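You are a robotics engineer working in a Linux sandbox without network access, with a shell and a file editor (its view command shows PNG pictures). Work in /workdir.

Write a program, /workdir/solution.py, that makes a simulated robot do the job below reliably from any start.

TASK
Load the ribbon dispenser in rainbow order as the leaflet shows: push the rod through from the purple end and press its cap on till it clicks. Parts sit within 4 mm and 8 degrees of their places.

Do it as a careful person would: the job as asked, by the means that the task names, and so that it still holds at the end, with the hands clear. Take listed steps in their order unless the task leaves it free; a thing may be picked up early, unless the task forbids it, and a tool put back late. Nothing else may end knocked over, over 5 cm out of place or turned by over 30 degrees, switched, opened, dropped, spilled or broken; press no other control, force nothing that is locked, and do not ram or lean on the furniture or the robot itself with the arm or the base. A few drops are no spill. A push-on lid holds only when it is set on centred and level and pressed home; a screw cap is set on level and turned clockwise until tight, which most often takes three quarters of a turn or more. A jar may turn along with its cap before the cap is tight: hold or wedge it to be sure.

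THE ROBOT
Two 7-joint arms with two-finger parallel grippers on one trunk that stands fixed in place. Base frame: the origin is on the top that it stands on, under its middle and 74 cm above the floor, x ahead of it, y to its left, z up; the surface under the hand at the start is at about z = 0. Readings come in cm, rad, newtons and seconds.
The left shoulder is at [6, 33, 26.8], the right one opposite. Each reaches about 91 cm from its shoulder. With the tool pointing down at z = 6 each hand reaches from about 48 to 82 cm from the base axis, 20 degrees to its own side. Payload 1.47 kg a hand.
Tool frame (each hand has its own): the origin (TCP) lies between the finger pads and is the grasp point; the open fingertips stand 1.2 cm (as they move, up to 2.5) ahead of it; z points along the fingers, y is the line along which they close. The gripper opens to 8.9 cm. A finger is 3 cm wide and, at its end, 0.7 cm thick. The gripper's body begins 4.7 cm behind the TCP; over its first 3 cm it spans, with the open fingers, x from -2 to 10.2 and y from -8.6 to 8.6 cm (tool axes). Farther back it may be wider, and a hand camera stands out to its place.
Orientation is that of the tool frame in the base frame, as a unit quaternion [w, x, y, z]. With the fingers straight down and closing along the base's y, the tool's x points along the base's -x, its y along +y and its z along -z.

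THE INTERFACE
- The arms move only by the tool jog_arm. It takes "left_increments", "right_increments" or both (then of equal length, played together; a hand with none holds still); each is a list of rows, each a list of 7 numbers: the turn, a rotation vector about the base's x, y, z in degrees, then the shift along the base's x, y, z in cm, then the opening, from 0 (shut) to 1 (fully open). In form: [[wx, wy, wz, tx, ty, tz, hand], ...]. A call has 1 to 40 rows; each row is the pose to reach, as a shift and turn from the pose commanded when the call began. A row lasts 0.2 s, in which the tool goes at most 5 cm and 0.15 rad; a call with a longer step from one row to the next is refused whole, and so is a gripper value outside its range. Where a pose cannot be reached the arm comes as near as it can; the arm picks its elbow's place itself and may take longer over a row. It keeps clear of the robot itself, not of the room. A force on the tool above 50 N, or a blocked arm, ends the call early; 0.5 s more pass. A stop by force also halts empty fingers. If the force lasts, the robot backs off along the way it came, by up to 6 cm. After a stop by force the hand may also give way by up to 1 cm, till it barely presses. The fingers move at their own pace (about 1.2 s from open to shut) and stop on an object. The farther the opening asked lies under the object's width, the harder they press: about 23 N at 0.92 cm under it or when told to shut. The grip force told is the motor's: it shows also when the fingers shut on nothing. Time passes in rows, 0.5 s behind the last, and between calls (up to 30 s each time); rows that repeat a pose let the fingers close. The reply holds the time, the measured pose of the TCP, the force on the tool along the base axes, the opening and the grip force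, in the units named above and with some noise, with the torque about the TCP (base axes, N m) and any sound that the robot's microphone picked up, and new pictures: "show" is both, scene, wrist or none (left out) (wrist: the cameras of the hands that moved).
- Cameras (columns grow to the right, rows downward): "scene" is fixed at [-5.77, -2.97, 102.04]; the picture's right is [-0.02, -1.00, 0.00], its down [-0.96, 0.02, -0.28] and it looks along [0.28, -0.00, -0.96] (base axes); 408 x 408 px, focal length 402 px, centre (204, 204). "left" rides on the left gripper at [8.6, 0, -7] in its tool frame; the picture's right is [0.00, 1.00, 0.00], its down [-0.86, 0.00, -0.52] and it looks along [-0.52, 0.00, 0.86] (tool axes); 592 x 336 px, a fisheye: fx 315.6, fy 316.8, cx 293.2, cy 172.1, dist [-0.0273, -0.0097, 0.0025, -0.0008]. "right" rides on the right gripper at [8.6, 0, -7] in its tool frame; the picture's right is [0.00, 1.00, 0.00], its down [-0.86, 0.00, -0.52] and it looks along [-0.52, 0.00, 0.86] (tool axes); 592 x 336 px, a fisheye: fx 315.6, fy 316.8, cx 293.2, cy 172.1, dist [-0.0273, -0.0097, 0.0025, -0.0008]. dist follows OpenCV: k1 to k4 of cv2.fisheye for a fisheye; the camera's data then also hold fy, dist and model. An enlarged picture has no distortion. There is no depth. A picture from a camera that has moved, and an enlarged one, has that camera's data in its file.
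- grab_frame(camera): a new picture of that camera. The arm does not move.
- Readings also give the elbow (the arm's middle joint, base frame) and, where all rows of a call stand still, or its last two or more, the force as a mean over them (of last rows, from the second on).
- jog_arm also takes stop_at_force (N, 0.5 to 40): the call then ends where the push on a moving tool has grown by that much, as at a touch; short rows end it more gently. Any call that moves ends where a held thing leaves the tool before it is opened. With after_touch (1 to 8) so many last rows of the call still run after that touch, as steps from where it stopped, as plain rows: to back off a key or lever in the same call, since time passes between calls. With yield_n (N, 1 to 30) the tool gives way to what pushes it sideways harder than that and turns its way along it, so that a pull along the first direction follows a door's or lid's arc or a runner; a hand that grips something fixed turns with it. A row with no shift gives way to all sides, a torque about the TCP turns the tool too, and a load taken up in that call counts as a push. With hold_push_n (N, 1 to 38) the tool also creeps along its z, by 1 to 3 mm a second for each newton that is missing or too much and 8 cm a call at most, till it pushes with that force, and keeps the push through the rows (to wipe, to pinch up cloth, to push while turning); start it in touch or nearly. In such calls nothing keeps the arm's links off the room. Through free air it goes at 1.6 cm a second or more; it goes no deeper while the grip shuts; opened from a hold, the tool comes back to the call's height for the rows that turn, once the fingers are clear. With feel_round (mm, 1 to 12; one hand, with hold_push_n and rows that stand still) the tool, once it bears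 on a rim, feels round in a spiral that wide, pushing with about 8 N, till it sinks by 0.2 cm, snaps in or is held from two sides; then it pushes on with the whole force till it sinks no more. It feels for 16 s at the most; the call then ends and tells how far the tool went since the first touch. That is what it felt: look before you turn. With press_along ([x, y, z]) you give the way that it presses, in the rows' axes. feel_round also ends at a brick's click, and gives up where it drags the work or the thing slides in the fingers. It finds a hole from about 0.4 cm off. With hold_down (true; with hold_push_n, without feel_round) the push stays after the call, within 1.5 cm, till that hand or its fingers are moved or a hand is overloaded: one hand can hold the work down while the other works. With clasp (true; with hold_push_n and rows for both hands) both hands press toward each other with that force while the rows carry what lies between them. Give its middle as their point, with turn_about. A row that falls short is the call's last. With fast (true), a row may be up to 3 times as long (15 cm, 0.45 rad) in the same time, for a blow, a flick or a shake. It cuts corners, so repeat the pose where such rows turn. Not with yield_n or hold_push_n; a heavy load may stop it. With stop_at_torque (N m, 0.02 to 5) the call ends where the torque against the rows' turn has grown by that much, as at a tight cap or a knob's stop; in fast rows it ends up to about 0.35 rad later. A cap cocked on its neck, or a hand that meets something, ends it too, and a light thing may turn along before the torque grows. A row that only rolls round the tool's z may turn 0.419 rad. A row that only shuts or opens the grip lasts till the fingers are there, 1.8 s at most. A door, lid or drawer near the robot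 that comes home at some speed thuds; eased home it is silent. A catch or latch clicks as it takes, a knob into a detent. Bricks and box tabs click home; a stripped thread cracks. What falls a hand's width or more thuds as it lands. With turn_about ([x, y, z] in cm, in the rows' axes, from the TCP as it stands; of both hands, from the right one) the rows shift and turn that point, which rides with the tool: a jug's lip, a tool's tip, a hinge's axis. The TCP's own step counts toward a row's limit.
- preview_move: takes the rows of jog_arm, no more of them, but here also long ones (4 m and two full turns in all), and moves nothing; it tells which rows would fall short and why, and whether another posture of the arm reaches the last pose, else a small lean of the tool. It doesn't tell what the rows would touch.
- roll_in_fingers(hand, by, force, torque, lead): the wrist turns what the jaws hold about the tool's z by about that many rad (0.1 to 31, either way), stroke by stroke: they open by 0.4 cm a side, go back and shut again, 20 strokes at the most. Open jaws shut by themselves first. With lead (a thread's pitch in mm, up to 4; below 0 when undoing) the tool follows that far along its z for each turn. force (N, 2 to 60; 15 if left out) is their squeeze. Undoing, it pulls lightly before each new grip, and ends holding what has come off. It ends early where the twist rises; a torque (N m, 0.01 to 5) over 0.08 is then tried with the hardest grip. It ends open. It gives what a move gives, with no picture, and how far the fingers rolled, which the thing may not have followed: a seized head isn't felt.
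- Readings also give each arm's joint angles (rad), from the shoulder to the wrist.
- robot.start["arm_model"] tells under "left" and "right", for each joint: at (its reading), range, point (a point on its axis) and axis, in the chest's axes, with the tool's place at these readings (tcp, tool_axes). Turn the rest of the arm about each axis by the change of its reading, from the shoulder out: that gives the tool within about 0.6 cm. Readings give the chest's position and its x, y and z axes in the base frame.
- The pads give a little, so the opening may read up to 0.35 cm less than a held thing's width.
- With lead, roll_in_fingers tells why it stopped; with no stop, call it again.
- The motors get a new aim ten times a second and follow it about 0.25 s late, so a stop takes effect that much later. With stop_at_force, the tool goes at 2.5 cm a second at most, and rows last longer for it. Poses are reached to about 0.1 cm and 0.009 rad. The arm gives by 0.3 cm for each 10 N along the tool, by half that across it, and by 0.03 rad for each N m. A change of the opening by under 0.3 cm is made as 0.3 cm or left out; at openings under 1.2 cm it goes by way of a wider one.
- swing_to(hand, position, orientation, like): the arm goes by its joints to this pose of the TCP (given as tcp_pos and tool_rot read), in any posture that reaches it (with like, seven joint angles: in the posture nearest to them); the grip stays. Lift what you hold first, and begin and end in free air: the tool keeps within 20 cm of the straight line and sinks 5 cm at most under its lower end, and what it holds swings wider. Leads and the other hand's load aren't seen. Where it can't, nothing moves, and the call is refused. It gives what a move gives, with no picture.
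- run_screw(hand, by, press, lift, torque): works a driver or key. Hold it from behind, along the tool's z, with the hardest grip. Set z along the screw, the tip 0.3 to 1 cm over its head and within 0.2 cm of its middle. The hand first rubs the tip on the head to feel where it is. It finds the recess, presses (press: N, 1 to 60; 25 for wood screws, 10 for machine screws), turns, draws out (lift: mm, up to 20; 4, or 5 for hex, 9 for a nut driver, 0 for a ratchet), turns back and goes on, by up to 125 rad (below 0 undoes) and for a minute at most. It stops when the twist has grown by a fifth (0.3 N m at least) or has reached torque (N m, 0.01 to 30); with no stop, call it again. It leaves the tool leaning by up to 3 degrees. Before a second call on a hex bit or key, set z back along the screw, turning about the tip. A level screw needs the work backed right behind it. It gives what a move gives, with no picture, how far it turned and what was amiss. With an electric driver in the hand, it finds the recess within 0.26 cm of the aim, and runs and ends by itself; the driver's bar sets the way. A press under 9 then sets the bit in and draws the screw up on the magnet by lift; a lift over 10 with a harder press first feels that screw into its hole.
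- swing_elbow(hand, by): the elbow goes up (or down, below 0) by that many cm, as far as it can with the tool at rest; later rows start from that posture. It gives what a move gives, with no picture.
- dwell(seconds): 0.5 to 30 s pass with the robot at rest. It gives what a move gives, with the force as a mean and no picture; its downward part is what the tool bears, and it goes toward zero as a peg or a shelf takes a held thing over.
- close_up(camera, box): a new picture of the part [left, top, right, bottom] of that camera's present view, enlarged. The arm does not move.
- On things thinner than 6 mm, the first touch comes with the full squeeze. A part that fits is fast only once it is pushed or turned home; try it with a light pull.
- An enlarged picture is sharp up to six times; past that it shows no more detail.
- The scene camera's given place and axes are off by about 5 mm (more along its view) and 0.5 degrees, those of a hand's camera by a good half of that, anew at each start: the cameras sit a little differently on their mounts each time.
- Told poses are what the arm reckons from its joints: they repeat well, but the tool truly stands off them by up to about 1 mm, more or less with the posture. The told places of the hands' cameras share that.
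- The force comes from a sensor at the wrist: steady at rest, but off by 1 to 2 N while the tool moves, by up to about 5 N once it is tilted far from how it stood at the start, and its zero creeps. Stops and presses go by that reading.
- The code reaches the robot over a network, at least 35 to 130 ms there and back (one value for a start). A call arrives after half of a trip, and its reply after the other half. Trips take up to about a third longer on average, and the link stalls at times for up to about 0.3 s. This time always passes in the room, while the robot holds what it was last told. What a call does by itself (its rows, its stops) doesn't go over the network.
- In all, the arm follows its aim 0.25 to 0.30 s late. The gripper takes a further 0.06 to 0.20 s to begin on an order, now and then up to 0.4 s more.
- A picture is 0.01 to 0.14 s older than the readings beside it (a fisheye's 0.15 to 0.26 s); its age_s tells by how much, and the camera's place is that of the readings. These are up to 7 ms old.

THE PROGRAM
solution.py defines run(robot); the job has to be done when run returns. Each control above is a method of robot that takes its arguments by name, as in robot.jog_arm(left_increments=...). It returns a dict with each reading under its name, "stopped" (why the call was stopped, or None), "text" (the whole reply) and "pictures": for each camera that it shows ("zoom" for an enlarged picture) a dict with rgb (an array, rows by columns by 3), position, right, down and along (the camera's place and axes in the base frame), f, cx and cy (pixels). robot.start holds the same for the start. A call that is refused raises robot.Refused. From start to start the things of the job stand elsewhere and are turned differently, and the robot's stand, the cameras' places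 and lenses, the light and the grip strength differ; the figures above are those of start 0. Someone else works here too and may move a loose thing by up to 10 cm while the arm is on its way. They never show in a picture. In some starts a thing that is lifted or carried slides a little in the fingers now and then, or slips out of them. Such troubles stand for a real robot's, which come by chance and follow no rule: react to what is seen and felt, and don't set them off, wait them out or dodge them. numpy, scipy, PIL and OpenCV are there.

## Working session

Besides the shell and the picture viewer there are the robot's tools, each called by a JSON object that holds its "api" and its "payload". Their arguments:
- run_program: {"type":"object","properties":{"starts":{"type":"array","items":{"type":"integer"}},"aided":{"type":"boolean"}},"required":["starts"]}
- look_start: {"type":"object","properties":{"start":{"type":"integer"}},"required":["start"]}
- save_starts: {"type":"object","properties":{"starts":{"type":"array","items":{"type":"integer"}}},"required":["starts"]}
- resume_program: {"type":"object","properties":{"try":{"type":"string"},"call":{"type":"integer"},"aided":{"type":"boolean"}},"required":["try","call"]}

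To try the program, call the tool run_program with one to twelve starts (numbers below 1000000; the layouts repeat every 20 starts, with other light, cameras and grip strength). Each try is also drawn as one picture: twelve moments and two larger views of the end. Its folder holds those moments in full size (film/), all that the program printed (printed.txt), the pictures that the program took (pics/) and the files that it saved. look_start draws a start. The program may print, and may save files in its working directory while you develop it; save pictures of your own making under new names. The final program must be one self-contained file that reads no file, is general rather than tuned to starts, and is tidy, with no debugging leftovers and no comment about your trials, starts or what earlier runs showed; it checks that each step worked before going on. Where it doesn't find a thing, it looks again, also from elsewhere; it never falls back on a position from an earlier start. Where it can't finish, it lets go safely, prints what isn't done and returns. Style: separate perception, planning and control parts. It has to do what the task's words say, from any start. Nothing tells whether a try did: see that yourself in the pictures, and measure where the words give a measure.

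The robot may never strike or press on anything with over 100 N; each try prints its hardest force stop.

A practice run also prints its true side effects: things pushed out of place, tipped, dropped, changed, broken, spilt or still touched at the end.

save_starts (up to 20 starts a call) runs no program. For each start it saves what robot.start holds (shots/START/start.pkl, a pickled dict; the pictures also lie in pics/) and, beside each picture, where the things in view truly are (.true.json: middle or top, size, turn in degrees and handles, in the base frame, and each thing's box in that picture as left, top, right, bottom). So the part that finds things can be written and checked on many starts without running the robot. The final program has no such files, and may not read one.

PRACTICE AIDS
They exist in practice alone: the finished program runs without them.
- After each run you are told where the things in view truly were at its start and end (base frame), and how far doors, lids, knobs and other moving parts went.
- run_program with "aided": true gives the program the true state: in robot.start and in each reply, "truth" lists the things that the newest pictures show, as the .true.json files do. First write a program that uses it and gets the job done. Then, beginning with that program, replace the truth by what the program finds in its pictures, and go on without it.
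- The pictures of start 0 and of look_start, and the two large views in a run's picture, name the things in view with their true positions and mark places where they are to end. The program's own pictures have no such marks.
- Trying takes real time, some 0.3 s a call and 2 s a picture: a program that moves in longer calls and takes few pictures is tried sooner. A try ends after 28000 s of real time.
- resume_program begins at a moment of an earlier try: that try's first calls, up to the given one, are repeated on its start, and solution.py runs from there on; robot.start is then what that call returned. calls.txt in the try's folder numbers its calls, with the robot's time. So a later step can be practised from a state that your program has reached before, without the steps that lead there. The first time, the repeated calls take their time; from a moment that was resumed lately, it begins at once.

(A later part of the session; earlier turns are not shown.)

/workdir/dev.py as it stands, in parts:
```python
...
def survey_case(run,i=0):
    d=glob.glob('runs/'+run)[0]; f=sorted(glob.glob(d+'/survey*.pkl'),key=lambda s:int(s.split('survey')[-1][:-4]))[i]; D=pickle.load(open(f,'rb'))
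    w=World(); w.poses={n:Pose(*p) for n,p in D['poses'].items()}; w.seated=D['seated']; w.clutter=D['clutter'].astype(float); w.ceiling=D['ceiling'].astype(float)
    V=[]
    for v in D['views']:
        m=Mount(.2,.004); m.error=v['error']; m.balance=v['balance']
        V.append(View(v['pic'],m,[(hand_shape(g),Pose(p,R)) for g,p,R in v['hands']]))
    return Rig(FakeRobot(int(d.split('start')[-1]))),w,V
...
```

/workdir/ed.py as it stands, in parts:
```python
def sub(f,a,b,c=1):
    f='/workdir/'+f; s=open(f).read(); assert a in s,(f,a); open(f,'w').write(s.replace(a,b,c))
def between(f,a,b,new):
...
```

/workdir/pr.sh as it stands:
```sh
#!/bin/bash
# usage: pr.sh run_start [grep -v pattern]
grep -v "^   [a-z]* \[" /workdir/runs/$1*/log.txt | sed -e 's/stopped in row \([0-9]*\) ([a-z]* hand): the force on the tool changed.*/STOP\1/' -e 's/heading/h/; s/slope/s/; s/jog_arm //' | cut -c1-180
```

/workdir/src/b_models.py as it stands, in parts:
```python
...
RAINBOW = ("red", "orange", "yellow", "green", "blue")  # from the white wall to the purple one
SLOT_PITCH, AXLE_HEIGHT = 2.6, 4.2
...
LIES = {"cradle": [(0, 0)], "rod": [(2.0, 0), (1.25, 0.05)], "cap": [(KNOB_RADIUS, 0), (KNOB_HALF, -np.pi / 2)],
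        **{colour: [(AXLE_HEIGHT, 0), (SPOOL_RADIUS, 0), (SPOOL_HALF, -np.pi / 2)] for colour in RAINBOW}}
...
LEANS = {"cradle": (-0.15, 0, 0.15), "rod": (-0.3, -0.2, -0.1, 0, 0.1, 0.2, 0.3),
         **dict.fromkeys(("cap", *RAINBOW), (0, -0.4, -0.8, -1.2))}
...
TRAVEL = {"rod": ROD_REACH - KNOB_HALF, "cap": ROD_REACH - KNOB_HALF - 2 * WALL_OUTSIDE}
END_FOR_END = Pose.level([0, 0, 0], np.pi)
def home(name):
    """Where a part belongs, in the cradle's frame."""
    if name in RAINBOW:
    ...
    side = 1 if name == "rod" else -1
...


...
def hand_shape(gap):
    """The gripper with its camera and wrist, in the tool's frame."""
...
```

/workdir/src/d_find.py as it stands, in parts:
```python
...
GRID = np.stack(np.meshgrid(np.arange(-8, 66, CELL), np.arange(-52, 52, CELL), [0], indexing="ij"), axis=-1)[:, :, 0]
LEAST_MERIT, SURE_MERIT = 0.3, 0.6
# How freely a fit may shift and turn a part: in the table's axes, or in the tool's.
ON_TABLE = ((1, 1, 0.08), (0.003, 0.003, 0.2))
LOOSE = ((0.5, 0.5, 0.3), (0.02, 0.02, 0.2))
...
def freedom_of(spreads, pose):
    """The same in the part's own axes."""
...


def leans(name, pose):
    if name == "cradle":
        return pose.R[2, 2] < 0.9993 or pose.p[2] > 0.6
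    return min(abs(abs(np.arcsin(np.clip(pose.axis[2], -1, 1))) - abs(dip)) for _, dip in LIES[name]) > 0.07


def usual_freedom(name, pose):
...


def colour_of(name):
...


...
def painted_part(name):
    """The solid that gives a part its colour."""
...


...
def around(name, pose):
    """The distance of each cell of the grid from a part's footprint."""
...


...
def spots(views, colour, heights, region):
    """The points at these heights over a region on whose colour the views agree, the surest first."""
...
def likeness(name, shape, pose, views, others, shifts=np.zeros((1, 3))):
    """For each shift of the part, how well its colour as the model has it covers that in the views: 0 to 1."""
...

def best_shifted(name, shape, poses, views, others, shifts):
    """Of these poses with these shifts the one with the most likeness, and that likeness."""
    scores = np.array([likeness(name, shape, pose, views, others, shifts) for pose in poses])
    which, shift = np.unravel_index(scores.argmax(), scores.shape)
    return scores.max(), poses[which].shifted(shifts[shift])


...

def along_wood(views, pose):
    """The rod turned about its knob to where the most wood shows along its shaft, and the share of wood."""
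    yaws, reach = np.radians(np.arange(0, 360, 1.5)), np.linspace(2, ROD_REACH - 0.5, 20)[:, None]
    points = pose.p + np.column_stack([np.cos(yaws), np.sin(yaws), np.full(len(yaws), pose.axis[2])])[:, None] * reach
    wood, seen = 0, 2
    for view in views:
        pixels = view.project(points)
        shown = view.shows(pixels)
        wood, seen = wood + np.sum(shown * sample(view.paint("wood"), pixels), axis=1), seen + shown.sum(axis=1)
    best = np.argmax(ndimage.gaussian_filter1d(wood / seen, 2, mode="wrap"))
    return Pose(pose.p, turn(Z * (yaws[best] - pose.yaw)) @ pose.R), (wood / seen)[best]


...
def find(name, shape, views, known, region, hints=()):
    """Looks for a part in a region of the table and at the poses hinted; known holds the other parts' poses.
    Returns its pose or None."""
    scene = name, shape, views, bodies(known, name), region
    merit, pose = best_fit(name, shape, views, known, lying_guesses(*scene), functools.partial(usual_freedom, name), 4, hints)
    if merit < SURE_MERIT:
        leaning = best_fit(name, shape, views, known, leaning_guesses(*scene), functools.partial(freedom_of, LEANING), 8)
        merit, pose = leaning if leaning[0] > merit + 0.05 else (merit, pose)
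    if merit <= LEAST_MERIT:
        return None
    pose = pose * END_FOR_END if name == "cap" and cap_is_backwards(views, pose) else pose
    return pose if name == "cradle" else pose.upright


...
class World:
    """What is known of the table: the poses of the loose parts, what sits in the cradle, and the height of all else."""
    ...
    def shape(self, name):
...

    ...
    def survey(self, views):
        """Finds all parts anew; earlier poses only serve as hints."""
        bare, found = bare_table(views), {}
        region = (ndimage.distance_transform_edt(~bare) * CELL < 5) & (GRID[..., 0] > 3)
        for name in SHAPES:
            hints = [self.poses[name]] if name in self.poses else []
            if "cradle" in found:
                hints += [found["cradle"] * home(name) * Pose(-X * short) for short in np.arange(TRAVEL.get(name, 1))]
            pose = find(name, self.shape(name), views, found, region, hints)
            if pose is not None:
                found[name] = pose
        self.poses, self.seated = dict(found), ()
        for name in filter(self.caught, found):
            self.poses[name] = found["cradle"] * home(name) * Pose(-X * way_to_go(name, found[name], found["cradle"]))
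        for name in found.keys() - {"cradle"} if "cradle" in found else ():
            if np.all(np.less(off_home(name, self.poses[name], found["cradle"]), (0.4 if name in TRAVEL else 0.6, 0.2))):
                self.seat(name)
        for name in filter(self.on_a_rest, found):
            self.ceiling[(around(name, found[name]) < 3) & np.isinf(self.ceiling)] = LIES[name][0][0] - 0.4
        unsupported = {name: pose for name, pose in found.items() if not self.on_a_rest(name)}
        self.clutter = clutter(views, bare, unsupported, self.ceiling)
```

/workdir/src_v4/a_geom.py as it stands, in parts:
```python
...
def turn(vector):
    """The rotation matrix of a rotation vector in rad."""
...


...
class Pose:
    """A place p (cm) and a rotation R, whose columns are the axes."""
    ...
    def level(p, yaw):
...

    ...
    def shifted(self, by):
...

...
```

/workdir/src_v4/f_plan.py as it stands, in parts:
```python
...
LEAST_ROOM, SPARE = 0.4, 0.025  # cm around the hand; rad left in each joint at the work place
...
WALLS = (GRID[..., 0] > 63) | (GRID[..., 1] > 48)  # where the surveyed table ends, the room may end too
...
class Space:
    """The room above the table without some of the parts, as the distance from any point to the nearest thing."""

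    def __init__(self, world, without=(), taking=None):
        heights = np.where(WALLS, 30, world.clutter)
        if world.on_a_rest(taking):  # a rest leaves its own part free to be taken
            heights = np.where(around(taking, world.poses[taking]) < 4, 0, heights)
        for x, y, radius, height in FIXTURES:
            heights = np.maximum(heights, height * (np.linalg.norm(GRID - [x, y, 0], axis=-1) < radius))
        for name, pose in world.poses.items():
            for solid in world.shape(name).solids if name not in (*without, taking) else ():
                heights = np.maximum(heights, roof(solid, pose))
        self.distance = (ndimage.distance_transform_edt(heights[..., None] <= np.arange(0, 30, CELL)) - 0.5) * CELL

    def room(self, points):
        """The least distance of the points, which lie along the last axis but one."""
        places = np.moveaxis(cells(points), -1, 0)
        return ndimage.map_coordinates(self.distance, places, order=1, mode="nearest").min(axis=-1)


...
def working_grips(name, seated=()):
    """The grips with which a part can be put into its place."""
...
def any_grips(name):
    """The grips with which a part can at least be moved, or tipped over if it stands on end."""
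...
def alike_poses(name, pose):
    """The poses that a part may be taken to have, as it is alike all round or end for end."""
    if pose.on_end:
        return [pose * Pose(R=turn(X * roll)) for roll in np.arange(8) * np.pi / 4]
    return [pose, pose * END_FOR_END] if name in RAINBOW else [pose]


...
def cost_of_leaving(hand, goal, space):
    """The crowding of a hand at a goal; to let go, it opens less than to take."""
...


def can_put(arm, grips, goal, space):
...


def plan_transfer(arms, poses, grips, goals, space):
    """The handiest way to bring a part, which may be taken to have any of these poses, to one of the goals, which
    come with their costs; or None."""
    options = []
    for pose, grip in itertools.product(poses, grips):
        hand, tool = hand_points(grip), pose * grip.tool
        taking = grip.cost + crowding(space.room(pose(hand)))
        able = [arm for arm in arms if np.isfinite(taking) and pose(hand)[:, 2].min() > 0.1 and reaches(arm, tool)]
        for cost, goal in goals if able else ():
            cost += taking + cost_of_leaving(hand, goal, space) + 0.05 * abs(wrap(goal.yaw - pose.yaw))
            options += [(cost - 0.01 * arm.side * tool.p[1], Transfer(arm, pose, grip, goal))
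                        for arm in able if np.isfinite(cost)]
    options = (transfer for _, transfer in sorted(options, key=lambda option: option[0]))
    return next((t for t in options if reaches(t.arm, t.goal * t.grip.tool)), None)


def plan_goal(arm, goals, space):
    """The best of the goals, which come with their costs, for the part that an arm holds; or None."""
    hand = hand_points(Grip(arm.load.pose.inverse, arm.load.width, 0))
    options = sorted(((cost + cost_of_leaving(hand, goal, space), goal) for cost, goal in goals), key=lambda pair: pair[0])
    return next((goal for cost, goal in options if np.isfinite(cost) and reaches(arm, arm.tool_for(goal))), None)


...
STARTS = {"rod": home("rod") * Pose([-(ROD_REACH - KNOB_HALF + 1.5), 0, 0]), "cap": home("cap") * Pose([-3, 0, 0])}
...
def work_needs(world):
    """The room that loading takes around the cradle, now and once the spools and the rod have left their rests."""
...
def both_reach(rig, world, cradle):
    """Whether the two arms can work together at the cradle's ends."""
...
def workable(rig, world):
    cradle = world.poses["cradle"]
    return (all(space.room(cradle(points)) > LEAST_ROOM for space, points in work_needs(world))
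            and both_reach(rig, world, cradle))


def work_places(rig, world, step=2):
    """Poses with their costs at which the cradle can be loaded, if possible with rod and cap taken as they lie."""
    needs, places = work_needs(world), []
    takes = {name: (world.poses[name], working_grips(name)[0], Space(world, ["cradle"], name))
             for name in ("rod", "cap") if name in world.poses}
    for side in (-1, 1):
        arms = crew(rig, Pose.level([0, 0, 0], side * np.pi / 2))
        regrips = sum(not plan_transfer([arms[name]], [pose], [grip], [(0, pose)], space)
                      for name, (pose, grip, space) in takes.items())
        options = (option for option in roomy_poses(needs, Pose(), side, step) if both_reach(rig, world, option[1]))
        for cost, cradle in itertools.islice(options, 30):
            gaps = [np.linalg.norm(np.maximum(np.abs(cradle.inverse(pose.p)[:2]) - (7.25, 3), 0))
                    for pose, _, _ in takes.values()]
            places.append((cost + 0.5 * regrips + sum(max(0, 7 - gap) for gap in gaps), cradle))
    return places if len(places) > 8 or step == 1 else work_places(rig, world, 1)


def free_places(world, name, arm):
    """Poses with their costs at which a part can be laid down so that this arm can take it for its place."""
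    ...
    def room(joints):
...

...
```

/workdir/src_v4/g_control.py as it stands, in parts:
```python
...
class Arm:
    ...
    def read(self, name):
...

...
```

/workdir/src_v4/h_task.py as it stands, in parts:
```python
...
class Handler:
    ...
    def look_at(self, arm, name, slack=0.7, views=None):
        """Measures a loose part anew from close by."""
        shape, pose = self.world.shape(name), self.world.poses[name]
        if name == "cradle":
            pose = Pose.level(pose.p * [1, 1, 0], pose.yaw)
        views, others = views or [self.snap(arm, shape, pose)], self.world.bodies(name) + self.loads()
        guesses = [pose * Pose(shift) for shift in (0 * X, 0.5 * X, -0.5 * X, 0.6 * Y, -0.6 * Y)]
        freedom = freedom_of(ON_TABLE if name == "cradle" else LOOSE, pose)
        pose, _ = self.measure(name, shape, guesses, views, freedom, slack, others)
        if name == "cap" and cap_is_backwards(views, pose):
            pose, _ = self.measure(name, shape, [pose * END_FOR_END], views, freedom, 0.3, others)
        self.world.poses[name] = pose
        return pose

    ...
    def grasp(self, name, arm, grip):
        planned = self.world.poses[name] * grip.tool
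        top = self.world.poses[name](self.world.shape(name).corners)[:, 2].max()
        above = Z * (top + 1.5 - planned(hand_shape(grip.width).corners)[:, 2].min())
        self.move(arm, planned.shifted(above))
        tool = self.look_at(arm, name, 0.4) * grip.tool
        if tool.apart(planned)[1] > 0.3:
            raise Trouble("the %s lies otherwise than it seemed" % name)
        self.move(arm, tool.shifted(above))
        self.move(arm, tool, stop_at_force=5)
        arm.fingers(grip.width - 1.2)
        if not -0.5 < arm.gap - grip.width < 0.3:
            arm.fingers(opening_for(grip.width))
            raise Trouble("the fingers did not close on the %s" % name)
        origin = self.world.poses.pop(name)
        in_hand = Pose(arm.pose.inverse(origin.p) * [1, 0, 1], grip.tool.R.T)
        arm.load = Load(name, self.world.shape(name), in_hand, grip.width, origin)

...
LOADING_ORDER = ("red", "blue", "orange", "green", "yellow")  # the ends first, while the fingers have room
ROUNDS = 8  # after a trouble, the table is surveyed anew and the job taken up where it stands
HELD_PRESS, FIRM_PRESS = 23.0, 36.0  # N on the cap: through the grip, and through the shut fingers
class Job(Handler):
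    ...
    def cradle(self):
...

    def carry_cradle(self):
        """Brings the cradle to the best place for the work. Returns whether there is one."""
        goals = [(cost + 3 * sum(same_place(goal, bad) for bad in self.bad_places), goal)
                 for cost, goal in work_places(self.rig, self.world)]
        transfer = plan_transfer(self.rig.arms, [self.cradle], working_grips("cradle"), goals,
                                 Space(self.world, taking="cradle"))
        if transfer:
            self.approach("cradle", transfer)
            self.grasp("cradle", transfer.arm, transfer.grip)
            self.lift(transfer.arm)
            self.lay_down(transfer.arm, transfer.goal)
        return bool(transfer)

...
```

```bash
cd /workdir; sed -n 240,480p src/h_task.py
```

```text
        grips = working_grips(name, self.world.seated)
        space = Space(self.world, ["cradle"] if name in RAINBOW else [], name)
        arms = [arm for arm in arms if can_put(arm, grips, goal, space)]
        if not arms:
            raise NoWay("no hand can bring the %s to its place" % name)
        for _ in range(4):
            poses = alike_poses(name, self.world.poses[name])
            direct = plan_transfer(arms, poses, grips, [(0, goal)], space)
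            transfer = direct or plan_transfer(self.rig.arms, poses, any_grips(name),
                                               free_places(self.world, name, arms[0]), Space(self.world, taking=name))
            if transfer is None:
                break
            if self.approach(name, transfer):
                self.grasp(name, transfer.arm, transfer.grip)
                self.lift(transfer.arm)
                if direct:
                    return transfer.arm
                self.lay_down(transfer.arm, transfer.goal)
        raise Trouble("no hand can take the %s" % name)

    def check_grip(self, arm):
        self.look_at_load(arm)
        if not still_fit(arm.load, self.world.seated):
            raise Trouble("the %s has slid in the fingers" % arm.load.name)

    def check_seated(self, arm, name):
        self.look_at(arm, "cradle", 0.4)
        self.world.poses[name] = self.cradle * home(name)
        if np.any(np.greater(off_home(name, self.look_at(arm, name, 0.4), self.cradle), (0.3, 0.1))):
            raise Trouble("the %s is not in its place" % name)
        self.world.seat(name)

    def lower_spool(self, arm, name, miss):
        """Takes aim anew and lowers a spool, by miss off its slot's middle. Returns whether it went in."""
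        inward = -X * np.sign(home(name).p[0]) * (name in RAINBOW[::4])

        def tool_at(offset):
            return arm.tool_for(self.cradle * home(name).shifted(offset))

        self.move(arm, tool_at(0.4 * inward + Z * 6.2))
        self.check_grip(arm)
        self.look_at(arm, "cradle", 0.3)
        lowest = max(-0.1, lowest_fingertips(name, self.world.seated) - tool_at(0)(Z * fingertip(arm.load.width))[2])
        aim = 0.06 * inward + X * miss
        self.move(arm, tool_at(0.4 * inward + Z * 6.2))
        if not arm.jog(tool_at(0.4 * inward + Z * 2.8), stop_at_force=5):
            self.move(arm, tool_at(aim + Z * 2.8), step=0.15)
            arm.jog(tool_at(aim + Z * lowest), step=0.2, stop_at_force=6)
        went_in = arm.pose.p[2] < tool_at(Z * (lowest + 0.45)).p[2]
        if not went_in:
            self.move(arm, arm.aim.shifted(Z * 2.5), step=1.0)
        return went_in

    def load_spool(self, name):
        arm = self.fetch(name, self.rig.arms, self.cradle * home(name))
        tool = arm.tool_for(self.cradle * home(name))
        self.travel(arm, Pose([*self.cradle.p[:2], HOVER + 0.5], tool.R), tool)
        self.look_at(arm, "cradle")
        if not any(self.lower_spool(arm, name, miss) for miss in (0, 0, 0.12, -0.12)):
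            raise Trouble("the %s spool does not go into its slot" % name)
        self.let_go(arm)
        self.check_seated(arm, name)

    def back(self, arm, grip, standoff):
        """Sets the fingers down behind an end of the cradle."""
        self.travel(arm, hovering(self.cradle * grip.tool.shifted(X * standoff)))
        arm.fingers(FULL_GAP)
        self.look_at(arm, "cradle")
        arm.fingers(grip.width)
        self.move(arm, self.cradle * grip.tool.shifted(X * standoff + Z * 4))
        self.move(arm, self.cradle * grip.tool.shifted(X * standoff), stop_at_force=5)
        arm.jog(self.cradle * grip.tool, step=0.2, stop_at_force=3)

    def line_up_rod(self, arm, helper):
        """Brings the rod's tip before its hole, as the other hand's camera sees the two from both sides."""
        self.fetch("rod", [arm], self.cradle * STARTS["rod"])
        self.travel(arm, hovering(arm.tool_for(self.cradle * STARTS["rod"])), arm.tool_for(self.cradle * home("rod")))
        self.check_grip(arm)
        self.travel(helper, self.cradle * LOOKOUTS[0])
        self.look_at(helper, "cradle")
        self.move(arm, hovering(arm.tool_for(self.cradle * STARTS["rod"])))
        self.move(arm, arm.tool_for(self.cradle * STARTS["rod"]), stop_at_force=5)
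        for lookouts in (LOOKOUTS, LOOKOUTS[::-1], LOOKOUTS):
            cradle_views, rod_views = [], []
            for lookout in lookouts:
                self.travel(helper, self.cradle * lookout)
                cradle_views.append(self.snap(helper, self.world.shape("cradle"), self.cradle))
                rod_views.append(self.snap(helper, arm.load.shape, arm.pose * arm.load.pose))
            if not in_rainbow_order(cradle_views, self.look_at(helper, "cradle", 0.4, cradle_views)):
                raise Trouble("the spools are not in their order")
            support = self.look_at_load(arm, rod_views)
            self.move(arm, arm.tool_for(self.cradle * STARTS["rod"]))
            if support > 0.6:
                break

    def insert_rod(self):
        arm, helper = crew(self.rig, self.cradle).values()
        if self.world.caught("rod"):
            self.approach("rod", Transfer(arm, self.world.poses["rod"], working_grips("rod")[0], None))
            self.grasp("rod", arm, working_grips("rod")[0])
        else:
            self.line_up_rod(arm, helper)
        goal = arm.tool_for(self.cradle * home("rod"))
        self.back(helper, BEHIND_WALL, -0.6)
        arm.jog(goal.shifted(-self.cradle.axis * 0.6), step=0.6, stop_at_force=10)
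        if not arm.holding or arm.pose.apart(goal)[0] > 0.7:
            raise Trouble("the rod does not go through")
        self.move(helper, helper.aim.shifted(-self.cradle.axis * 1.5))
        self.let_go(arm)
        self.move(helper, hovering(helper.aim))
        self.check_seated(arm, "rod")

    def squeeze(self, arm, helper, most):
        """The hands close in on cap and knob step by step till the cap clicks or the force is reached; then they
        ease off, and the one behind the knob stands clear."""
        axis, unloaded = self.cradle.axis, arm.force
        for _ in range(20):
            if (self.clicked or (unloaded - arm.force) @ axis > most
                    or self.rig.shift_both({arm: 0.15 * axis, helper: -0.15 * axis})):
                break
        self.rig.shift_both({hand: hand.pose.p - hand.aim.p for hand in self.rig.arms})
        self.move(helper, helper.aim.shifted(axis))

    def put_cap_on(self, arm, helper):
        self.fetch("cap", [arm], self.cradle * STARTS["cap"])
        self.travel(arm, hovering(arm.tool_for(self.cradle * home("cap"))), arm.tool_for(self.cradle * STARTS["cap"]))
        self.back(helper, BEHIND_KNOB, 1.0)
        self.look_at(arm, "cradle")
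        self.move(arm, hovering(arm.tool_for(self.cradle * STARTS["cap"])))
        self.move(arm, arm.tool_for(self.cradle * STARTS["cap"]), stop_at_force=5)
        self.check_grip(arm)
        self.move(arm, arm.tool_for(self.cradle * STARTS["cap"]))
        goal, self.rig.sounds = arm.tool_for(self.cradle * home("cap")), ""
        arm.jog(goal, step=0.15, stop_at_force=5)
        if not arm.holding or arm.pose.apart(goal)[0] > 0.8:
            self.move(arm, arm.tool_for(self.cradle * STARTS["cap"]))
            raise Trouble("the cap does not go onto the rod")
        try:
            self.squeeze(arm, helper, HELD_PRESS)
        finally:
            self.let_go(arm)

    def push_cap_home(self, arm, helper):
        """Presses with the shut fingers behind the cap, which bears more than a grip does."""
        self.back(helper, BEHIND_KNOB, 1.0)
        self.back(arm, BEHIND_CAP, -2.0)
        self.squeeze(arm, helper, FIRM_PRESS)
        self.move(arm, arm.aim.shifted(-self.cradle.axis))
        self.move(arm, hovering(arm.aim))
        arm.fingers(FULL_GAP)

    def press_cap(self):
        helper, arm = crew(self.rig, self.cradle).values()
        if not self.world.caught("cap"):
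            self.put_cap_on(arm, helper)
        if not self.clicked:
            self.push_cap_home(arm, helper)
        self.move(helper, hovering(helper.aim))
        helper.fingers(FULL_GAP)
        if not self.clicked:
            raise Trouble("the cap does not click")
        self.check_seated(arm, "cap")
        self.world.unseat("rod")
        self.check_seated(helper, "rod")

    def work(self):
        if "cap" in self.world.seated and not self.clicked:
            self.world.unseat("cap")
        if "cap" not in self.world.seated:
            self.place_cradle()
        for name in LOADING_ORDER:
            if name not in self.world.seated:
                self.load_spool(name)
        if "rod" not in self.world.seated:
            self.insert_rod()
        if "cap" not in self.world.seated:
            self.press_cap()

    def draw_out(self, arm):
        """Takes the held rod back out of the cradle; if it holds fast, it is let go there."""
        short = way_to_go("rod", arm.pose * arm.load.pose, self.cradle)
        if short is not None:
            goal = arm.aim.shifted(self.cradle.axis * (TRAVEL["rod"] - short + 1.5))
            if short < 8 or arm.jog(goal, step=0.6, stop_at_force=10):
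                self.let_go(arm)

    def put_back(self, arm):
        """Lays the held part down where it came from, or else on a free place."""
        name, origin = arm.load.name, arm.load.origin
        arm.load = arm.load._replace(origin=None)
        if origin is None or origin.p[2] > AXLE_HEIGHT + 0.3 or name in TRAVEL and origin.p[2] > 3:
            places = work_places(self.rig, self.world) if name == "cradle" else free_places(self.world, name, arm)
            origin = plan_goal(arm, places, Space(self.world))
        if origin is None:
            raise Trouble("there is no free place for the %s" % name)
        self.lay_down(arm, origin)

    def free_hands(self):
        """Whatever went wrong, leaves both hands empty and parked."""
        for arm in self.rig.arms:
            if arm.load and not arm.holding:
                arm.load = None
            if arm.load and arm.load.name == "rod":
                self.draw_out(arm)
        for arm in sorted(self.rig.arms, key=lambda arm: bool(arm.load)):
            if arm.load:
                self.park(arm.other)
                self.put_back(arm)
        self.park(*self.rig.arms)

    def give_up(self):
        """Empties the hands, if need be straight down onto what lies below, and tells what is not done."""
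        with contextlib.suppress(Trouble):
            self.free_hands()
        for arm in self.rig.arms:
            with contextlib.suppress(Trouble):
                if arm.holding:
                    arm.jog(Pose(arm.aim.p * [1, 1, 0], arm.aim.R), stop_at_force=3)
                    self.let_go(arm)
        undone = [name for name in (*RAINBOW, "rod", "cap") if name not in self.world.seated]
        print("Not done: putting in", ", ".join(undone or ["(all is in, but the hands may not be clear)"]))


def run(robot):
    job = Job(robot)
    for _ in range(ROUNDS):
        try:
            job.free_hands()
            job.survey()
            job.work()
            job.free_hands()
            print("The dispenser is loaded.")
            return
        except Trouble as trouble:
            print("Trouble: %s." % trouble)
            if isinstance(trouble, Blocked):
                job.drop_work_place()
    job.give_up()
```

```bash
cd /workdir; kill -- -$(cat /tmp/bash_jobs.1000/91146018acd9/pid); tail -n 3 v/a.txt; tail -n 4 v/b.txt; ./pr.sh 028_start35 | tail -70; cat ed.py pall.sh
```

```text
028_start38:0 89s cra 0.65 red 0.61 ora 0.51 ora* 0.52 ([42.31 -2.45 4.32] heading 61.2 slope -0.4 11s) yel 0.53 yel* 0.53 ([32.30 -20.67 4.29] heading 60.5 slope -1.9 8s) gre 0.54 gre* 0.54 ([39.80 -6.97 4.31] heading 61.9 slope 0.9 11s) blu 0.54 blu* 0.54 ([37.30 -11.54 4.34] heading 61.6 slope 0.5 11s) rod 0.57 rod* 0.55 ([16.26 -23.63 2.14] heading 57.3 slope 1.5 27s) cap 0.79 [] []
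028_start38:1 130s cra 0.11 cra* 0.15 ([14.69 0.48 -1.81] heading 2.1 slope 2.7 40s) red 0.35 red* 0.35 ([30.05 27.06 5.59] heading -87.9 slope 18.5 8s) ora 0.27 ora* 0.27 ([30.18 25.75 5.86] heading 88.8 slope 10.2 8s) yel 0.41 yel* 0.36 ([30.05 21.89 4.25] heading 89.4 slope -3.3 13s) gre 0.45 gre* 0.47 ([30.08 19.24 4.33] heading 90.0 slope -4.1 14s) blu 0.44 blu* 0.46 ([30.01 16.32 4.34] heading 89.9 slope -10.6 17s) rod 0.64 cap 0.78 ['cradle', 'orange'] []
028_start20:0 101s cra 0.76 red 0.55 red* 0.56 ([40.89 -21.59 4.24] heading -58.8 slope 7.0 7s) ora 0.58 ora* 0.57 ([32.39 -8.21 4.12] heading 122.6 slope -0.5 9s) yel 0.47 yel* 0.45 ([43.56 -25.54 4.10] heading 125.8 slope 3.8 6s) gre 0.56 gre* 0.57 ([35.21 -12.55 4.19] heading 121.9 slope 0.8 8s) blu 0.58 blu* 0.58 ([38.04 -17.02 4.17] heading -57.7 slope 2.0 12s) rod 0.49 rod* 0.50 ([21.94 -25.67 1.85] heading 82.3 slope -2.5 36s) cap 0.80 [] []
028_start24:0 121s cra 0.72 red 0.56 red* 0.56 ([36.73 -10.56 4.15] heading 86.2 slope 0.3 9s) ora 0.55 ora* 0.56 ([37.49 4.87 4.15] heading 84.8 slope -4.2 15s) yel 0.55 yel* 0.55 ([36.51 -15.82 4.06] heading 85.2 slope -2.5 11s) gre 0.59 gre* 0.59 ([37.22 -0.20 4.21] heading 86.9 slope 0.2 13s) blu 0.59 blu* 0.59 ([36.98 -5.41 4.16] heading 86.0 slope -0.5 13s) rod 0.59 rod* 0.58 ([23.81 -8.06 1.93] heading 88.7 slope 1.9 33s) cap 0.69 [] []
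027_start3:1 75s cra 0.77 red 0.59 red* 0.58 ([33.63 1.64 4.07] heading 74.6 slope -0.8 9s) ora 0.50 ora* 0.51 ([38.11 16.47 3.94] heading 73.3 slope -4.2 8s) yel 0.56 yel* 0.56 ([32.15 -3.32 4.03] heading 73.8 slope -1.6 12s) gre 0.49 gre* 0.46 ([36.59 11.26 4.02] heading 71.9 slope -8.8 9s) blu 0.60 blu* 0.61 ([35.12 6.62 4.06] heading 74.8 slope -1.1 13s) rod 0.61 cap 0.71 [] []
027_start3:3 126s cra 0.72 red 0.59 red* 0.58 ([33.63 1.64 4.05] heading 74.4 slope -0.5 10s) ora 0.50 ora* 0.51 ([38.10 16.48 3.96] heading 73.3 slope -4.3 11s) yel 0.55 yel* 0.55 ([32.14 -3.31 4.04] heading 74.1 slope -1.7 13s) gre 0.48 gre* 0.45 ([36.59 11.25 4.03] heading 72.1 slope -9.0 14s) blu 0.59 blu* 0.59 ([35.12 6.62 4.07] heading 74.3 slope -1.1 15s) rod 0.59 rod* 0.61 ([14.98 -8.69 1.86] heading 92.9 slope -0.4 36s) cap 0.70 [] []
027_start12:2 122s cra 0.13 cra* 0.63 ([41.75 24.06 -0.12] heading -90.9 slope -0.1 25s) red 0.59 red* 0.48 ([41.95 28.68 4.15] heading 82.7 slope -8.7 7s) ora 0.52 ora* 0.52 ([39.07 -0.14 2.54] heading 0.2 slope 10.2 8s) yel 0.58 yel* 0.59 ([32.84 -16.02 4.03] heading 89.6 slope -1.0 8s) gre 0.63 blu 0.59 blu* 0.64 ([41.99 18.72 4.09] heading 87.6 slope -4.6 11s) rod 0.54 rod* 0.57 ([21.89 -14.18 1.84] heading 83.5 slope 0.7 38s) cap 0.75 [] []
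#49 cpu154 let_go right
  fit004 #52 cradle [30.96 -22.97 0.04] h 127.3 s 0.1 moved [0.05 0.01 0.04] sup [0.88] err [-0.02 -0.06  0.04] 0.3
#52 cpu154 load_spool red
#52 cpu155 approach red left c0.0 -> [34.11 -27.12 4.23] h 127.3 s 0.1
  fit005 #58 red [37.78 1.04 4.21] h 95.1 s 0.1 moved [ 0.04  0.1  -0.04] sup [0.72] err [0.05 0.01 0.01] 0.1
  fit006 #60 red [37.83 1.04 4.18] h 95.1 s 0.0 moved [-0.   -0.04 -0.03] sup [0.71] err [ 0.04 -0.03 -0.02] 0.1
   #62 t122 left p[37.72  1.92  5.38] f[-0.3 -0.2  0. ] gap 7.00  
  fit007 #66 red [37.81 1.06 11.25] h 95.3 s 0.4 moved [ 0.01  0.02 -0.03] sup [0.73] err [ 0.06 -0.02 -0.05] 0.3
  fit008 #69 cradle [30.88 -22.96 -0.03] h 127.6 s 0.1 moved [ 0.05  0.06 -0.03] sup [0.49] err [ 0.04 -0.01 -0.03] 0.6
  fit009 #69 cradle [30.88 -22.96 -0.04] h 127.6 s 0.1 moved [-0.03 -0.02 -0.04] sup [0.49] err [ 0.04 -0.01 -0.04] 0.6
  fit010 #69 cradle [30.88 -22.96 -0.03] h 127.6 s 0.1 moved [-0.45  0.06 -0.03] sup [0.49] err [ 0.04 -0.01 -0.03] 0.6
  fit011 #69 cradle [30.96 -23.06 -0.03] h 127.6 s 0.0 moved [ 0.43  0.06 -0.03] sup [0.22] err [-0.08 -0.01 -0.03] 0.6
  fit012 #69 cradle [30.49 -23.29 -0.06] h 127.6 s 0.0 moved [ 0.03 -0.03 -0.06] sup [0.29] err [ 0.02  0.5  -0.06] 0.6
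  fit013 #69 cradle [31.52 -22.49 -0.05] h 127.5 s 0.0 moved [ 0.04 -0.14 -0.05] sup [0.27] err [ 0.03 -0.8  -0.05] 0.5
  fit014 #71 red [33.84 -26.77 10.31] h 127.4 s 0.2 moved [-0.04  0.01 -0.02] sup [0.77] err [ 0.06  0.03 -0.09] 11.4
  fit015 #72 cradle [30.86 -22.98 -0.05] h 127.5 s 0.1 moved [-0.    0.03 -0.05] sup [0.77] err [ 0.03  0.03 -0.05] 0.5
   #74 t142 left p[ 33.33 -26.1    8.22] f[-0.4 -0.4  0.3] gap 5.32  
   #76 t147 left p[ 33.56 -26.46   5.42] f[0.  0.5 2. ] gap 5.32  
#76 cpu159 let_go left
  fit016 #79 cradle [30.86 -22.98 -0.05] h 127.5 s 0.1 moved [-0.   -0.   -0.05] sup [0.77] err [ 0.03  0.02 -0.05] 0.5
  fit017 #80 red [34.02 -27.08 4.16] h 127.5 s 0.2 moved [ 0.04 -0.01  0.02] sup [0.81] err [ 0.07  0.06 -0.04] 0.5
#80 cpu160 load_spool blue
#80 cpu161 approach blue left c0.0 -> [27.70 -18.87 4.16] h 127.5 s 0.1
  fit018 #84 blue [37.41 5.99 4.19] h 95.3 s -0.3 moved [-0.2   0.05 -0.06] sup [0.74] err [-0.21  0.01 -0.01] -5.7
  fit019 #86 blue [37.40 6.00 4.20] h 95.3 s -0.3 moved [0.01 0.01 0.01] sup [0.73] err [-0.2   0.02 -0.  ] -5.7
   #88 t164 left p[37.45  5.24  5.35] f[-0.5 -0.3  0.1] gap 7.04  
  fit020 #92 blue [37.36 6.01 11.17] h 95.3 s -0.5 moved [ 0.01  0.01 -0.03] sup [0.75] err [-0.09  0.05 -0.03] -11.7
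  fit021 #95 cradle [30.98 -23.16 -0.01] h 127.5 s -0.1 moved [-0.21  0.01 -0.01] sup [0.82] err [-0.16  0.03 -0.01] 0.5
  fit022 #97 blue [28.01 -19.33 10.35] h 127.3 s 0.0 moved [ 0.04  0.01 -0.02] sup [0.73] err [-0.17 -0.01 -0.05] 64.3
  fit023 #98 cradle [30.97 -23.14 -0.04] h 127.6 s -0.2 moved [ 0.02 -0.01 -0.04] sup [0.86] err [-0.14  0.03 -0.04] 0.6
   #100 t178 left p[ 28.52 -19.94   8.25] f[-0.4  0.2 -0.2] gap 5.32  
   #102 t182 left p[ 28.25 -19.59   6.94] f[-0.4 -0.3 -0.2] gap 5.32 STOP9
   #104 t185 left p[ 28.3  -19.6    7.24] f[-0.6  0.   0.6] gap 5.32 STOP8
   #106 t188 left p[ 28.4  -19.72   7.25] f[-0.3 -0.1  0.5] gap 5.32 STOP7
Trouble: the blue spool does not go into its slot.
#106 cpu164 put_back left
#106 cpu164 lay_down left 
   #108 t192 swing_to left p[37.25 -0.45 12.99] f[ 2.3  2.4 -0.1] gap 4.24 stopped (left hand): the held thing left the tool; the commanded pose is now the 
Trouble: the left hand was stopped (left hand): the held thing left the tool; the commanded pose is now the measured one.
#134 cpu171 survey 6
  seated ('red',) missing ['blue']
#164 cpu200 survey 14
  seated ('red',) missing ['blue']
Trouble: not found: blue.
#188 cpu245 survey 6
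  seated ('red',) missing ['blue']
#218 cpu275 survey 14
  seated ('red',) missing ['blue']
Trouble: not found: blue.
#242 cpu327 survey 6
  seated ('red',) missing ['blue']
#272 cpu354 survey 14
  seated ('red',) missing ['blue']
Trouble: not found: blue.
#296 cpu403 survey 6
  seated ('red',) missing ['blue']
#326 cpu432 survey 14
  seated ('red',) missing ['blue']
Trouble: not found: blue.
#350 cpu477 survey 6
  seated ('red',) missing ['blue']
#380 cpu504 survey 14
  seated ('red',) missing ['blue']
Trouble: not found: blue.
#404 cpu560 survey 6
  seated ('red',) missing ['blue']
#434 cpu588 survey 14
  seated ('red',) missing ['blue']
Trouble: not found: blue.
Not done: putting in orange, yellow, green, blue, rod, cap
def sub(f,a,b,c=1):
    f='/workdir/'+f; s=open(f).read(); assert a in s,(f,a); open(f,'w').write(s.replace(a,b,c))
def between(f,a,b,new):
    f='/workdir/'+f; s=open(f).read(); i=s.index(a); j=s.index(b,i) if b else len(s); open(f,'w').write(s[:i]+new+s[j:])
(OMP_NUM_THREADS=1 python3 p1.py 0 1 2 3 4 5 6 7 8 9 > v/a.txt 2>&1 &  OMP_NUM_THREADS=1 python3 p1.py 10 11 12 13 14 15 16 17 18 19 > v/b.txt 2>&1; wait); cat v/a.txt v/b.txt | cut -c1-170
```

```bash
cd /workdir; cp -r src src_v5; python3 - <<'E'
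from ed import *
f='src/d_find.py'
sub(f,'LEAST_MERIT, SURE_MERIT = 0.3, 0.6','LEAST_MERIT, SURE_MERIT = 0.3, 0.42')
between(f,'def best_shifted','def along_wood','''def rough_poses(name, shape, views, others, place, dip, headings, shifts):
    """For each row of headings, the likeliest pose of a part whose paint lies about a place, with its likeness."""
    tipped = Pose(R=turn(Y * dip)) * Pose(-painted_part(name).middle)
    for row in np.radians(headings):
        poses = [Pose.level(place, yaw) * tipped for yaw in row]
        scores = np.array([likeness(name, shape, pose, views, others, shifts) for pose in poses])
        which, shift = np.unravel_index(scores.argmax(), scores.shape)
        yield scores.max(), poses[which].shifted(shifts[shift])


def lying_guesses(name, shape, views, others, region):
    """Rough poses of a part for each way in which it can lie."""
    part, shifts = painted_part(name), np.mgrid[-1.2:1.2:7j, -1.2:1.2:7j, 0:1].reshape(3, -1).T
    for height, dip in LIES[name]:
        lie = Pose(Z * height, turn(Y * dip))
        headings = COMPASS if name == "cradle" else [[0]] if lie.on_end else COMPASS[:1]
        for x, y, _ in spots(views, colour_of(name), [lie(part.corners)[:, 2].max() - 0.2], region)[:3 * len(headings)]:
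            yield from rough_poses(name, shape, views, others, [x, y, lie(part.middle)[2]], dip, headings, shifts)


def leaning_guesses(name, shape, views, others, region):
    """Rough poses of a part that leans on something, at any height."""
    shifts = np.mgrid[-1:1:7j, -1:1:7j, -2:0.4:7j].reshape(3, -1).T
    for place in spots(views, colour_of(name), np.arange(1.5, 10), region)[:2 if name in RAINBOW else 5]:
        for dip in LEANS[name]:
            yield from rough_poses(name, shape, views, others, place, dip, COMPASS, shifts)


''')
sub(f,'# How freely a fit','COMPASS = np.arange(0, 360, 15).reshape(2, -1)  # headings in degrees, in two halves\n# How freely a fit')
sub(f,'leaning if leaning[0] > merit + 0.05 else','leaning if leaning[0] > max(merit + 0.05, SURE_MERIT) else')

f='src/f_plan.py'
sub(f,'''    """The room above the table without some of the parts, as the distance from any point to the nearest thing."""

    def __init__(self, world, without=(), taking=None):
        heights = np.where(WALLS, 30, world.clutter)
''','''    """The room above the table without some of the parts, as the distance from any point to the nearest thing.
    The outlines of unknown things are drawn wide; around a part being taken, some cells may be shaved off them."""

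    def __init__(self, world, without=(), taking=None, shave=0):
        heights = np.where(WALLS, 30, world.clutter)
        if shave:
            heights = np.where(around(taking, world.poses[taking]) < 5, ndimage.minimum_filter(heights, 2 * shave + 1), heights)
''')
sub(f,'''    if pose.on_end:
        return [pose * Pose(R=turn(X * roll)) for roll in np.arange(8) * np.pi / 4]
    return [pose, pose * END_FOR_END] if name in RAINBOW else [pose]
''','''    ends = [pose, pose * END_FOR_END] if name in RAINBOW and not pose.on_end else [pose]
    if name in ("cradle", "rod") or not (pose.on_end or leans(name, pose)):
        return ends
    return [end * Pose(R=turn(X * roll)) for end in ends for roll in np.arange(8) * np.pi / 4]
''')
sub(f,'def plan_transfer(arms, poses, grips, goals, space):','def plan_transfer(arms, poses, grips, goals, space, goal_space):')
sub(f,'cost += taking + cost_of_leaving(hand, goal, space) +','cost += taking + cost_of_leaving(hand, goal, goal_space) +')
sub(f,'''def plan_goal(''','''def plan_removal(rig, world, name, grips, goals):
    """The same with either hand, which may come ever closer to the things that hem the part in."""
    poses, space = alike_poses(name, world.poses[name]), Space(world, taking=name)
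    transfers = (plan_transfer(rig.arms, poses, grips, goals, Space(world, (), name, shave), space) for shave in range(4))
    return next(filter(None, transfers), None)


def plan_goal(''')
sub(f,'[(0, pose)], space)','[(0, pose)], space, space)')
sub(f,'''    return (all(space.room(cradle(points)) > LEAST_ROOM for space, points in work_needs(world))
            and both_reach(rig, world, cradle))''','''    return (not leans("cradle", cradle) and both_reach(rig, world, cradle)
            and all(space.room(cradle(points)) > LEAST_ROOM for space, points in work_needs(world)))''')

f='src/h_task.py'
sub(f,'''        if name == "cradle":
            pose = Pose.level(pose.p * [1, 1, 0], pose.yaw)''','''        if name == "cradle" and not leans(name, pose):
            pose = Pose.level(pose.p * [1, 1, 0], pose.yaw)''')
sub(f,'freedom = freedom_of(ON_TABLE if name == "cradle" else LOOSE, pose)','freedom = usual_freedom(name, pose)')
sub(f,'''        above = Z * (top + 1.5 - planned(hand_shape(grip.width).corners)[:, 2].min())
''','''        up = Z - planned.R[2, 1] * planned.R[:, 1]  # as steeply as the fingers can pass the part's sides
        above = up / up[2] * (top + 1.5 - planned(hand_shape(grip.width).corners)[:, 2].min())
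''')
sub(f,'''        transfer = plan_transfer(self.rig.arms, [self.cradle], working_grips("cradle"), goals,
                                 Space(self.world, taking="cradle"))
''','''        transfer = plan_removal(self.rig, self.world, "cradle", working_grips("cradle"), goals)
''')
sub(f,'''        space = Space(self.world, ["cradle"] if name in RAINBOW else [], name)
        arms = [arm for arm in arms if can_put(arm, grips, goal, space)]''','''        space, goal_space = Space(self.world, taking=name), Space(self.world, ["cradle"] if name in RAINBOW else [], name)
        arms = [arm for arm in arms if can_put(arm, grips, goal, goal_space)]''')
sub(f,'''            poses = alike_poses(name, self.world.poses[name])
            direct = plan_transfer(arms, poses, grips, [(0, goal)], space)
            transfer = direct or plan_transfer(self.rig.arms, poses, any_grips(name),
                                               free_places(self.world, name, arms[0]), Space(self.world, taking=name))
''','''            direct = plan_transfer(arms, alike_poses(name, self.world.poses[name]), grips, [(0, goal)], space, goal_space)
            transfer = direct or plan_removal(self.rig, self.world, name, any_grips(name), free_places(self.world, name, arms[0]))
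''')
sub(f,'''        if origin is None or origin.p[2] > AXLE_HEIGHT + 0.3 or name in TRAVEL and origin.p[2] > 3:''','''        if origin is None or leans(name, origin) or origin.p[2] > (3 if name in TRAVEL else AXLE_HEIGHT + 0.3):''')
sub(f,'ROUNDS = 8','ROUNDS = 12')
E
cat p1.py; cat > q10.py <<'E'
exec(open('dev.py').read())
_b=best_fit
def best_fit(name,*a):
    t=time.time(); r=_b(name,*a); LOG.append('%s%s %.2f'%(name[:3],'*' if a[5]==8 else '',r[0])+(' (%s %.0fs)'%(r[1],time.time()-t) if a[5]==8 else '')); return r
for a in sys.argv[1:]:
    run,i=a.split(':'); rig,w0,V=survey_case(run,int(i)); LOG=[]; w=World(); w.seated=w0.seated; t=time.time(); w.survey(V)
    print(a,'%.0fs'%(time.time()-t),' '.join(LOG),w.missing,[n for n in w.poses if leans(n,w.poses[n])],w.seated==w0.seated,['%s %.1f'%(n,np.linalg.norm(w.poses[n].p-p.p)) for n,p in w0.poses.items() if n in w.poses and np.linalg.norm(w.poses[n].p-p.p)>0.4],flush=True)
E
export OMP_NUM_THREADS=1; (python3 q10.py 028_start35:1 028_start35:2 028_start38:1 027_start17:3 027_start15:2 > v/a.txt 2>&1 & python3 q10.py 028_start22:1 027_start12:2 027_start18:4 027_start19:1 026_start1:3 028_start24:0 > v/b.txt 2>&1; wait); cat v/a.txt v/b.txt
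```

```text
exec(open('dev.py').read())
def load_world(k):
    P,H,C=pickle.load(open('v/world%d.pkl'%k,'rb')); w=World(); w.poses={n:Pose(*p) for n,p in P.items()}; w.clutter=H; w.ceiling=C
    T,_=truth(k); w.poses['cap']=T['cap']
    return w
def gd(t):
    if t is None: return 'NONE'
    g=t.grip
    return '%s(%.1f,w%.1f,c%.1f)'%(t.arm.hand[0],g.tool.p[0],g.width,g.cost)
if __name__=='__main__':
  for k in [int(a) for a in sys.argv[1:]]:
    t0=time.time(); rig=Rig(FakeRobot(k)); w=load_world(k); out=[]
    if workable(rig,w): out.append('stay')
    else:
        goals=work_places(rig,w)
        t=plan_transfer(rig.arms,[w.poses['cradle']],working_grips('cradle'),goals,Space(w,taking='cradle'))
        out.append('cradle %s n%d %.0fs'%(gd(t),len(goals),time.time()-t0))
        if t: w.poses['cradle']=t.goal; out.append('%.0f,%.0f,%.0f room %.1f %.1f'%(*t.goal.p[:2],np.degrees(t.goal.yaw),*[sp.room(t.goal(p)) for sp,p in work_needs(w)]))
        else: print(k,out); continue
    c=w.poses['cradle']; ex=c(work_needs(w)[1][1])
    pickle.dump((c.p,c.R,ex),open('v/plan%d.pkl'%k,'wb')); o=''
    for n in ('red','blue','orange','green','yellow'):
        sp=Space(w,['cradle'],n)
        t=plan_transfer(rig.arms,[w.poses[n],w.poses[n]*END_FOR_END],working_grips(n,w.seated),[(0,c*home(n))],sp)
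        o+=gd(t)[0]; w.seat(n)
    out.append(o)
    for n,arm in crew(rig,c).items():
        sp=Space(w,taking=n)
        t=plan_transfer([arm],[w.poses[n]],working_grips(n),[(0,c*STARTS[n])],sp)
        if t: out.append(n+' ok')
        else:
            goals=free_places(w,n,arm)
            t=plan_transfer(rig.arms,[w.poses[n]],any_grips(n),goals,sp)
            out.append(n+' reloc %d '%len(goals)+gd(t))
        w.seat(n)
    print(k,round(time.time()-t0),' | '.join(out),flush=True)
028_start35:1 50s cra 0.69 red 0.60 ora 0.51 yel 0.55 gre 0.54 blu 0.26 blu* 0.60 ([32.74 0.62 2.38] heading -176.6 slope 53.1 19s) rod 0.63 cap 0.71 [] ['blue'] True []
028_start35:2 93s cra 0.66 red 0.64 ora 0.45 yel 0.56 gre 0.54 blu 0.24 blu* 0.62 ([32.73 0.65 2.42] heading -174.3 slope 54.0 34s) rod 0.63 cap 0.67 [] ['blue'] True []
028_start38:1 51s cra 0.63 red 0.45 ora 0.30 ora* 0.29 ([30.09 24.81 4.16] heading 90.2 slope 8.2 12s) yel 0.45 gre 0.49 blu 0.57 rod 0.64 cap 0.78 ['orange'] [] True []
027_start17:3 50s cra 0.58 red 0.48 ora 0.45 yel 0.46 gre 0.48 blu 0.55 rod 0.47 cap 0.65 [] [] True []
027_start15:2 38s cra 0.68 red 0.50 ora 0.45 yel 0.48 gre 0.46 blu 0.59 rod 0.77 cap 0.75 [] [] True []
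028_start22:1 37s cra 0.68 red 0.52 ora 0.50 yel 0.49 gre 0.52 blu 0.62 rod 0.83 cap 0.74 [] [] True []
027_start12:2 30s cra 0.69 red 0.60 ora 0.52 yel 0.58 gre 0.63 blu 0.60 rod 0.54 cap 0.75 [] [] True []
027_start18:4 48s cra 0.48 red 0.52 ora 0.49 yel 0.53 gre 0.55 blu 0.56 rod 0.47 cap 0.74 [] [] True []
027_start19:1 45s cra 0.62 red 0.47 ora 0.43 yel 0.49 gre 0.51 blu 0.59 rod 0.60 cap 0.67 [] [] True []
026_start1:3 28s cra 0.64 red 0.63 ora 0.44 yel 0.59 gre 0.50 blu 0.54 rod 0.52 cap 0.71 [] [] True []
028_start24:0 30s cra 0.72 red 0.56 ora 0.55 yel 0.55 gre 0.59 blu 0.59 rod 0.59 cap 0.69 [] [] True []
```

```bash
cd /workdir; python3 - <<'E'
from ed import *
f='src/d_find.py'
sub(f,'''            hints = [self.poses[name]] if name in self.poses else []
            if "cradle" in found:
                hints += [found["cradle"] * home(name) * Pose(-X * short) for short in np.arange(TRAVEL.get(name, 1))]
            pose = find(name, self.shape(name), views, found, region, hints)
''','''            hints, expected = [self.poses[name]] if name in self.poses else [], {}
            if "cradle" in found:
                hints += [found["cradle"] * home(name) * Pose(-X * short) for short in np.arange(TRAVEL.get(name, 1))]
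                expected = {other: found["cradle"] * home(other) for other in self.seated if other != name}
            pose = find(name, self.shape(name), views, {**expected, **found}, region, hints)
''')
import re
s=open('p1.py').read()
s=s.replace("t=plan_transfer(rig.arms,[w.poses['cradle']],working_grips('cradle'),goals,Space(w,taking='cradle'))","t=plan_removal(rig,w,'cradle',working_grips('cradle'),goals)")
s=s.replace("[(0,c*home(n))],sp)","[(0,c*home(n))],Space(w,taking=n),sp)").replace("[(0,c*STARTS[n])],sp)","[(0,c*STARTS[n])],sp,sp)").replace("t=plan_transfer(rig.arms,[w.poses[n]],any_grips(n),goals,sp)","t=plan_removal(rig,w,n,any_grips(n),goals)")
open('p1.py','w').write(s)
E
export OMP_NUM_THREADS=1; (python3 q10.py 028_start38:1 027_start17:3 027_start15:2 > v/a.txt 2>&1 & python3 q10.py 028_start22:1 027_start19:1 026_start1:3  > v/b.txt 2>&1; wait); cat v/a.txt v/b.txt
```

```text
028_start38:1 44s cra 0.63 red 0.46 ora 0.46 yel 0.58 gre 0.60 blu 0.57 rod 0.64 cap 0.78 [] [] False []
027_start17:3 60s cra 0.58 red 0.59 ora 0.53 yel 0.54 gre 0.57 blu 0.55 rod 0.47 cap 0.65 [] [] True []
027_start15:2 41s cra 0.68 red 0.61 ora 0.55 yel 0.59 gre 0.57 blu 0.59 rod 0.77 cap 0.75 [] [] True []
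028_start22:1 41s cra 0.68 red 0.66 ora 0.61 yel 0.61 gre 0.64 blu 0.62 rod 0.83 cap 0.74 [] [] True []
027_start19:1 45s cra 0.62 red 0.57 ora 0.53 yel 0.60 gre 0.58 blu 0.59 rod 0.60 cap 0.67 [] [] True []
026_start1:3 25s cra 0.64 red 0.63 ora 0.44 yel 0.59 gre 0.50 blu 0.54 rod 0.52 cap 0.71 [] [] True []
```

```bash
cd /workdir; bash pall.sh
```

```text
Still running in the background as job /tmp/bash_jobs.1000/90cd48af59cf (pid 7414).
```

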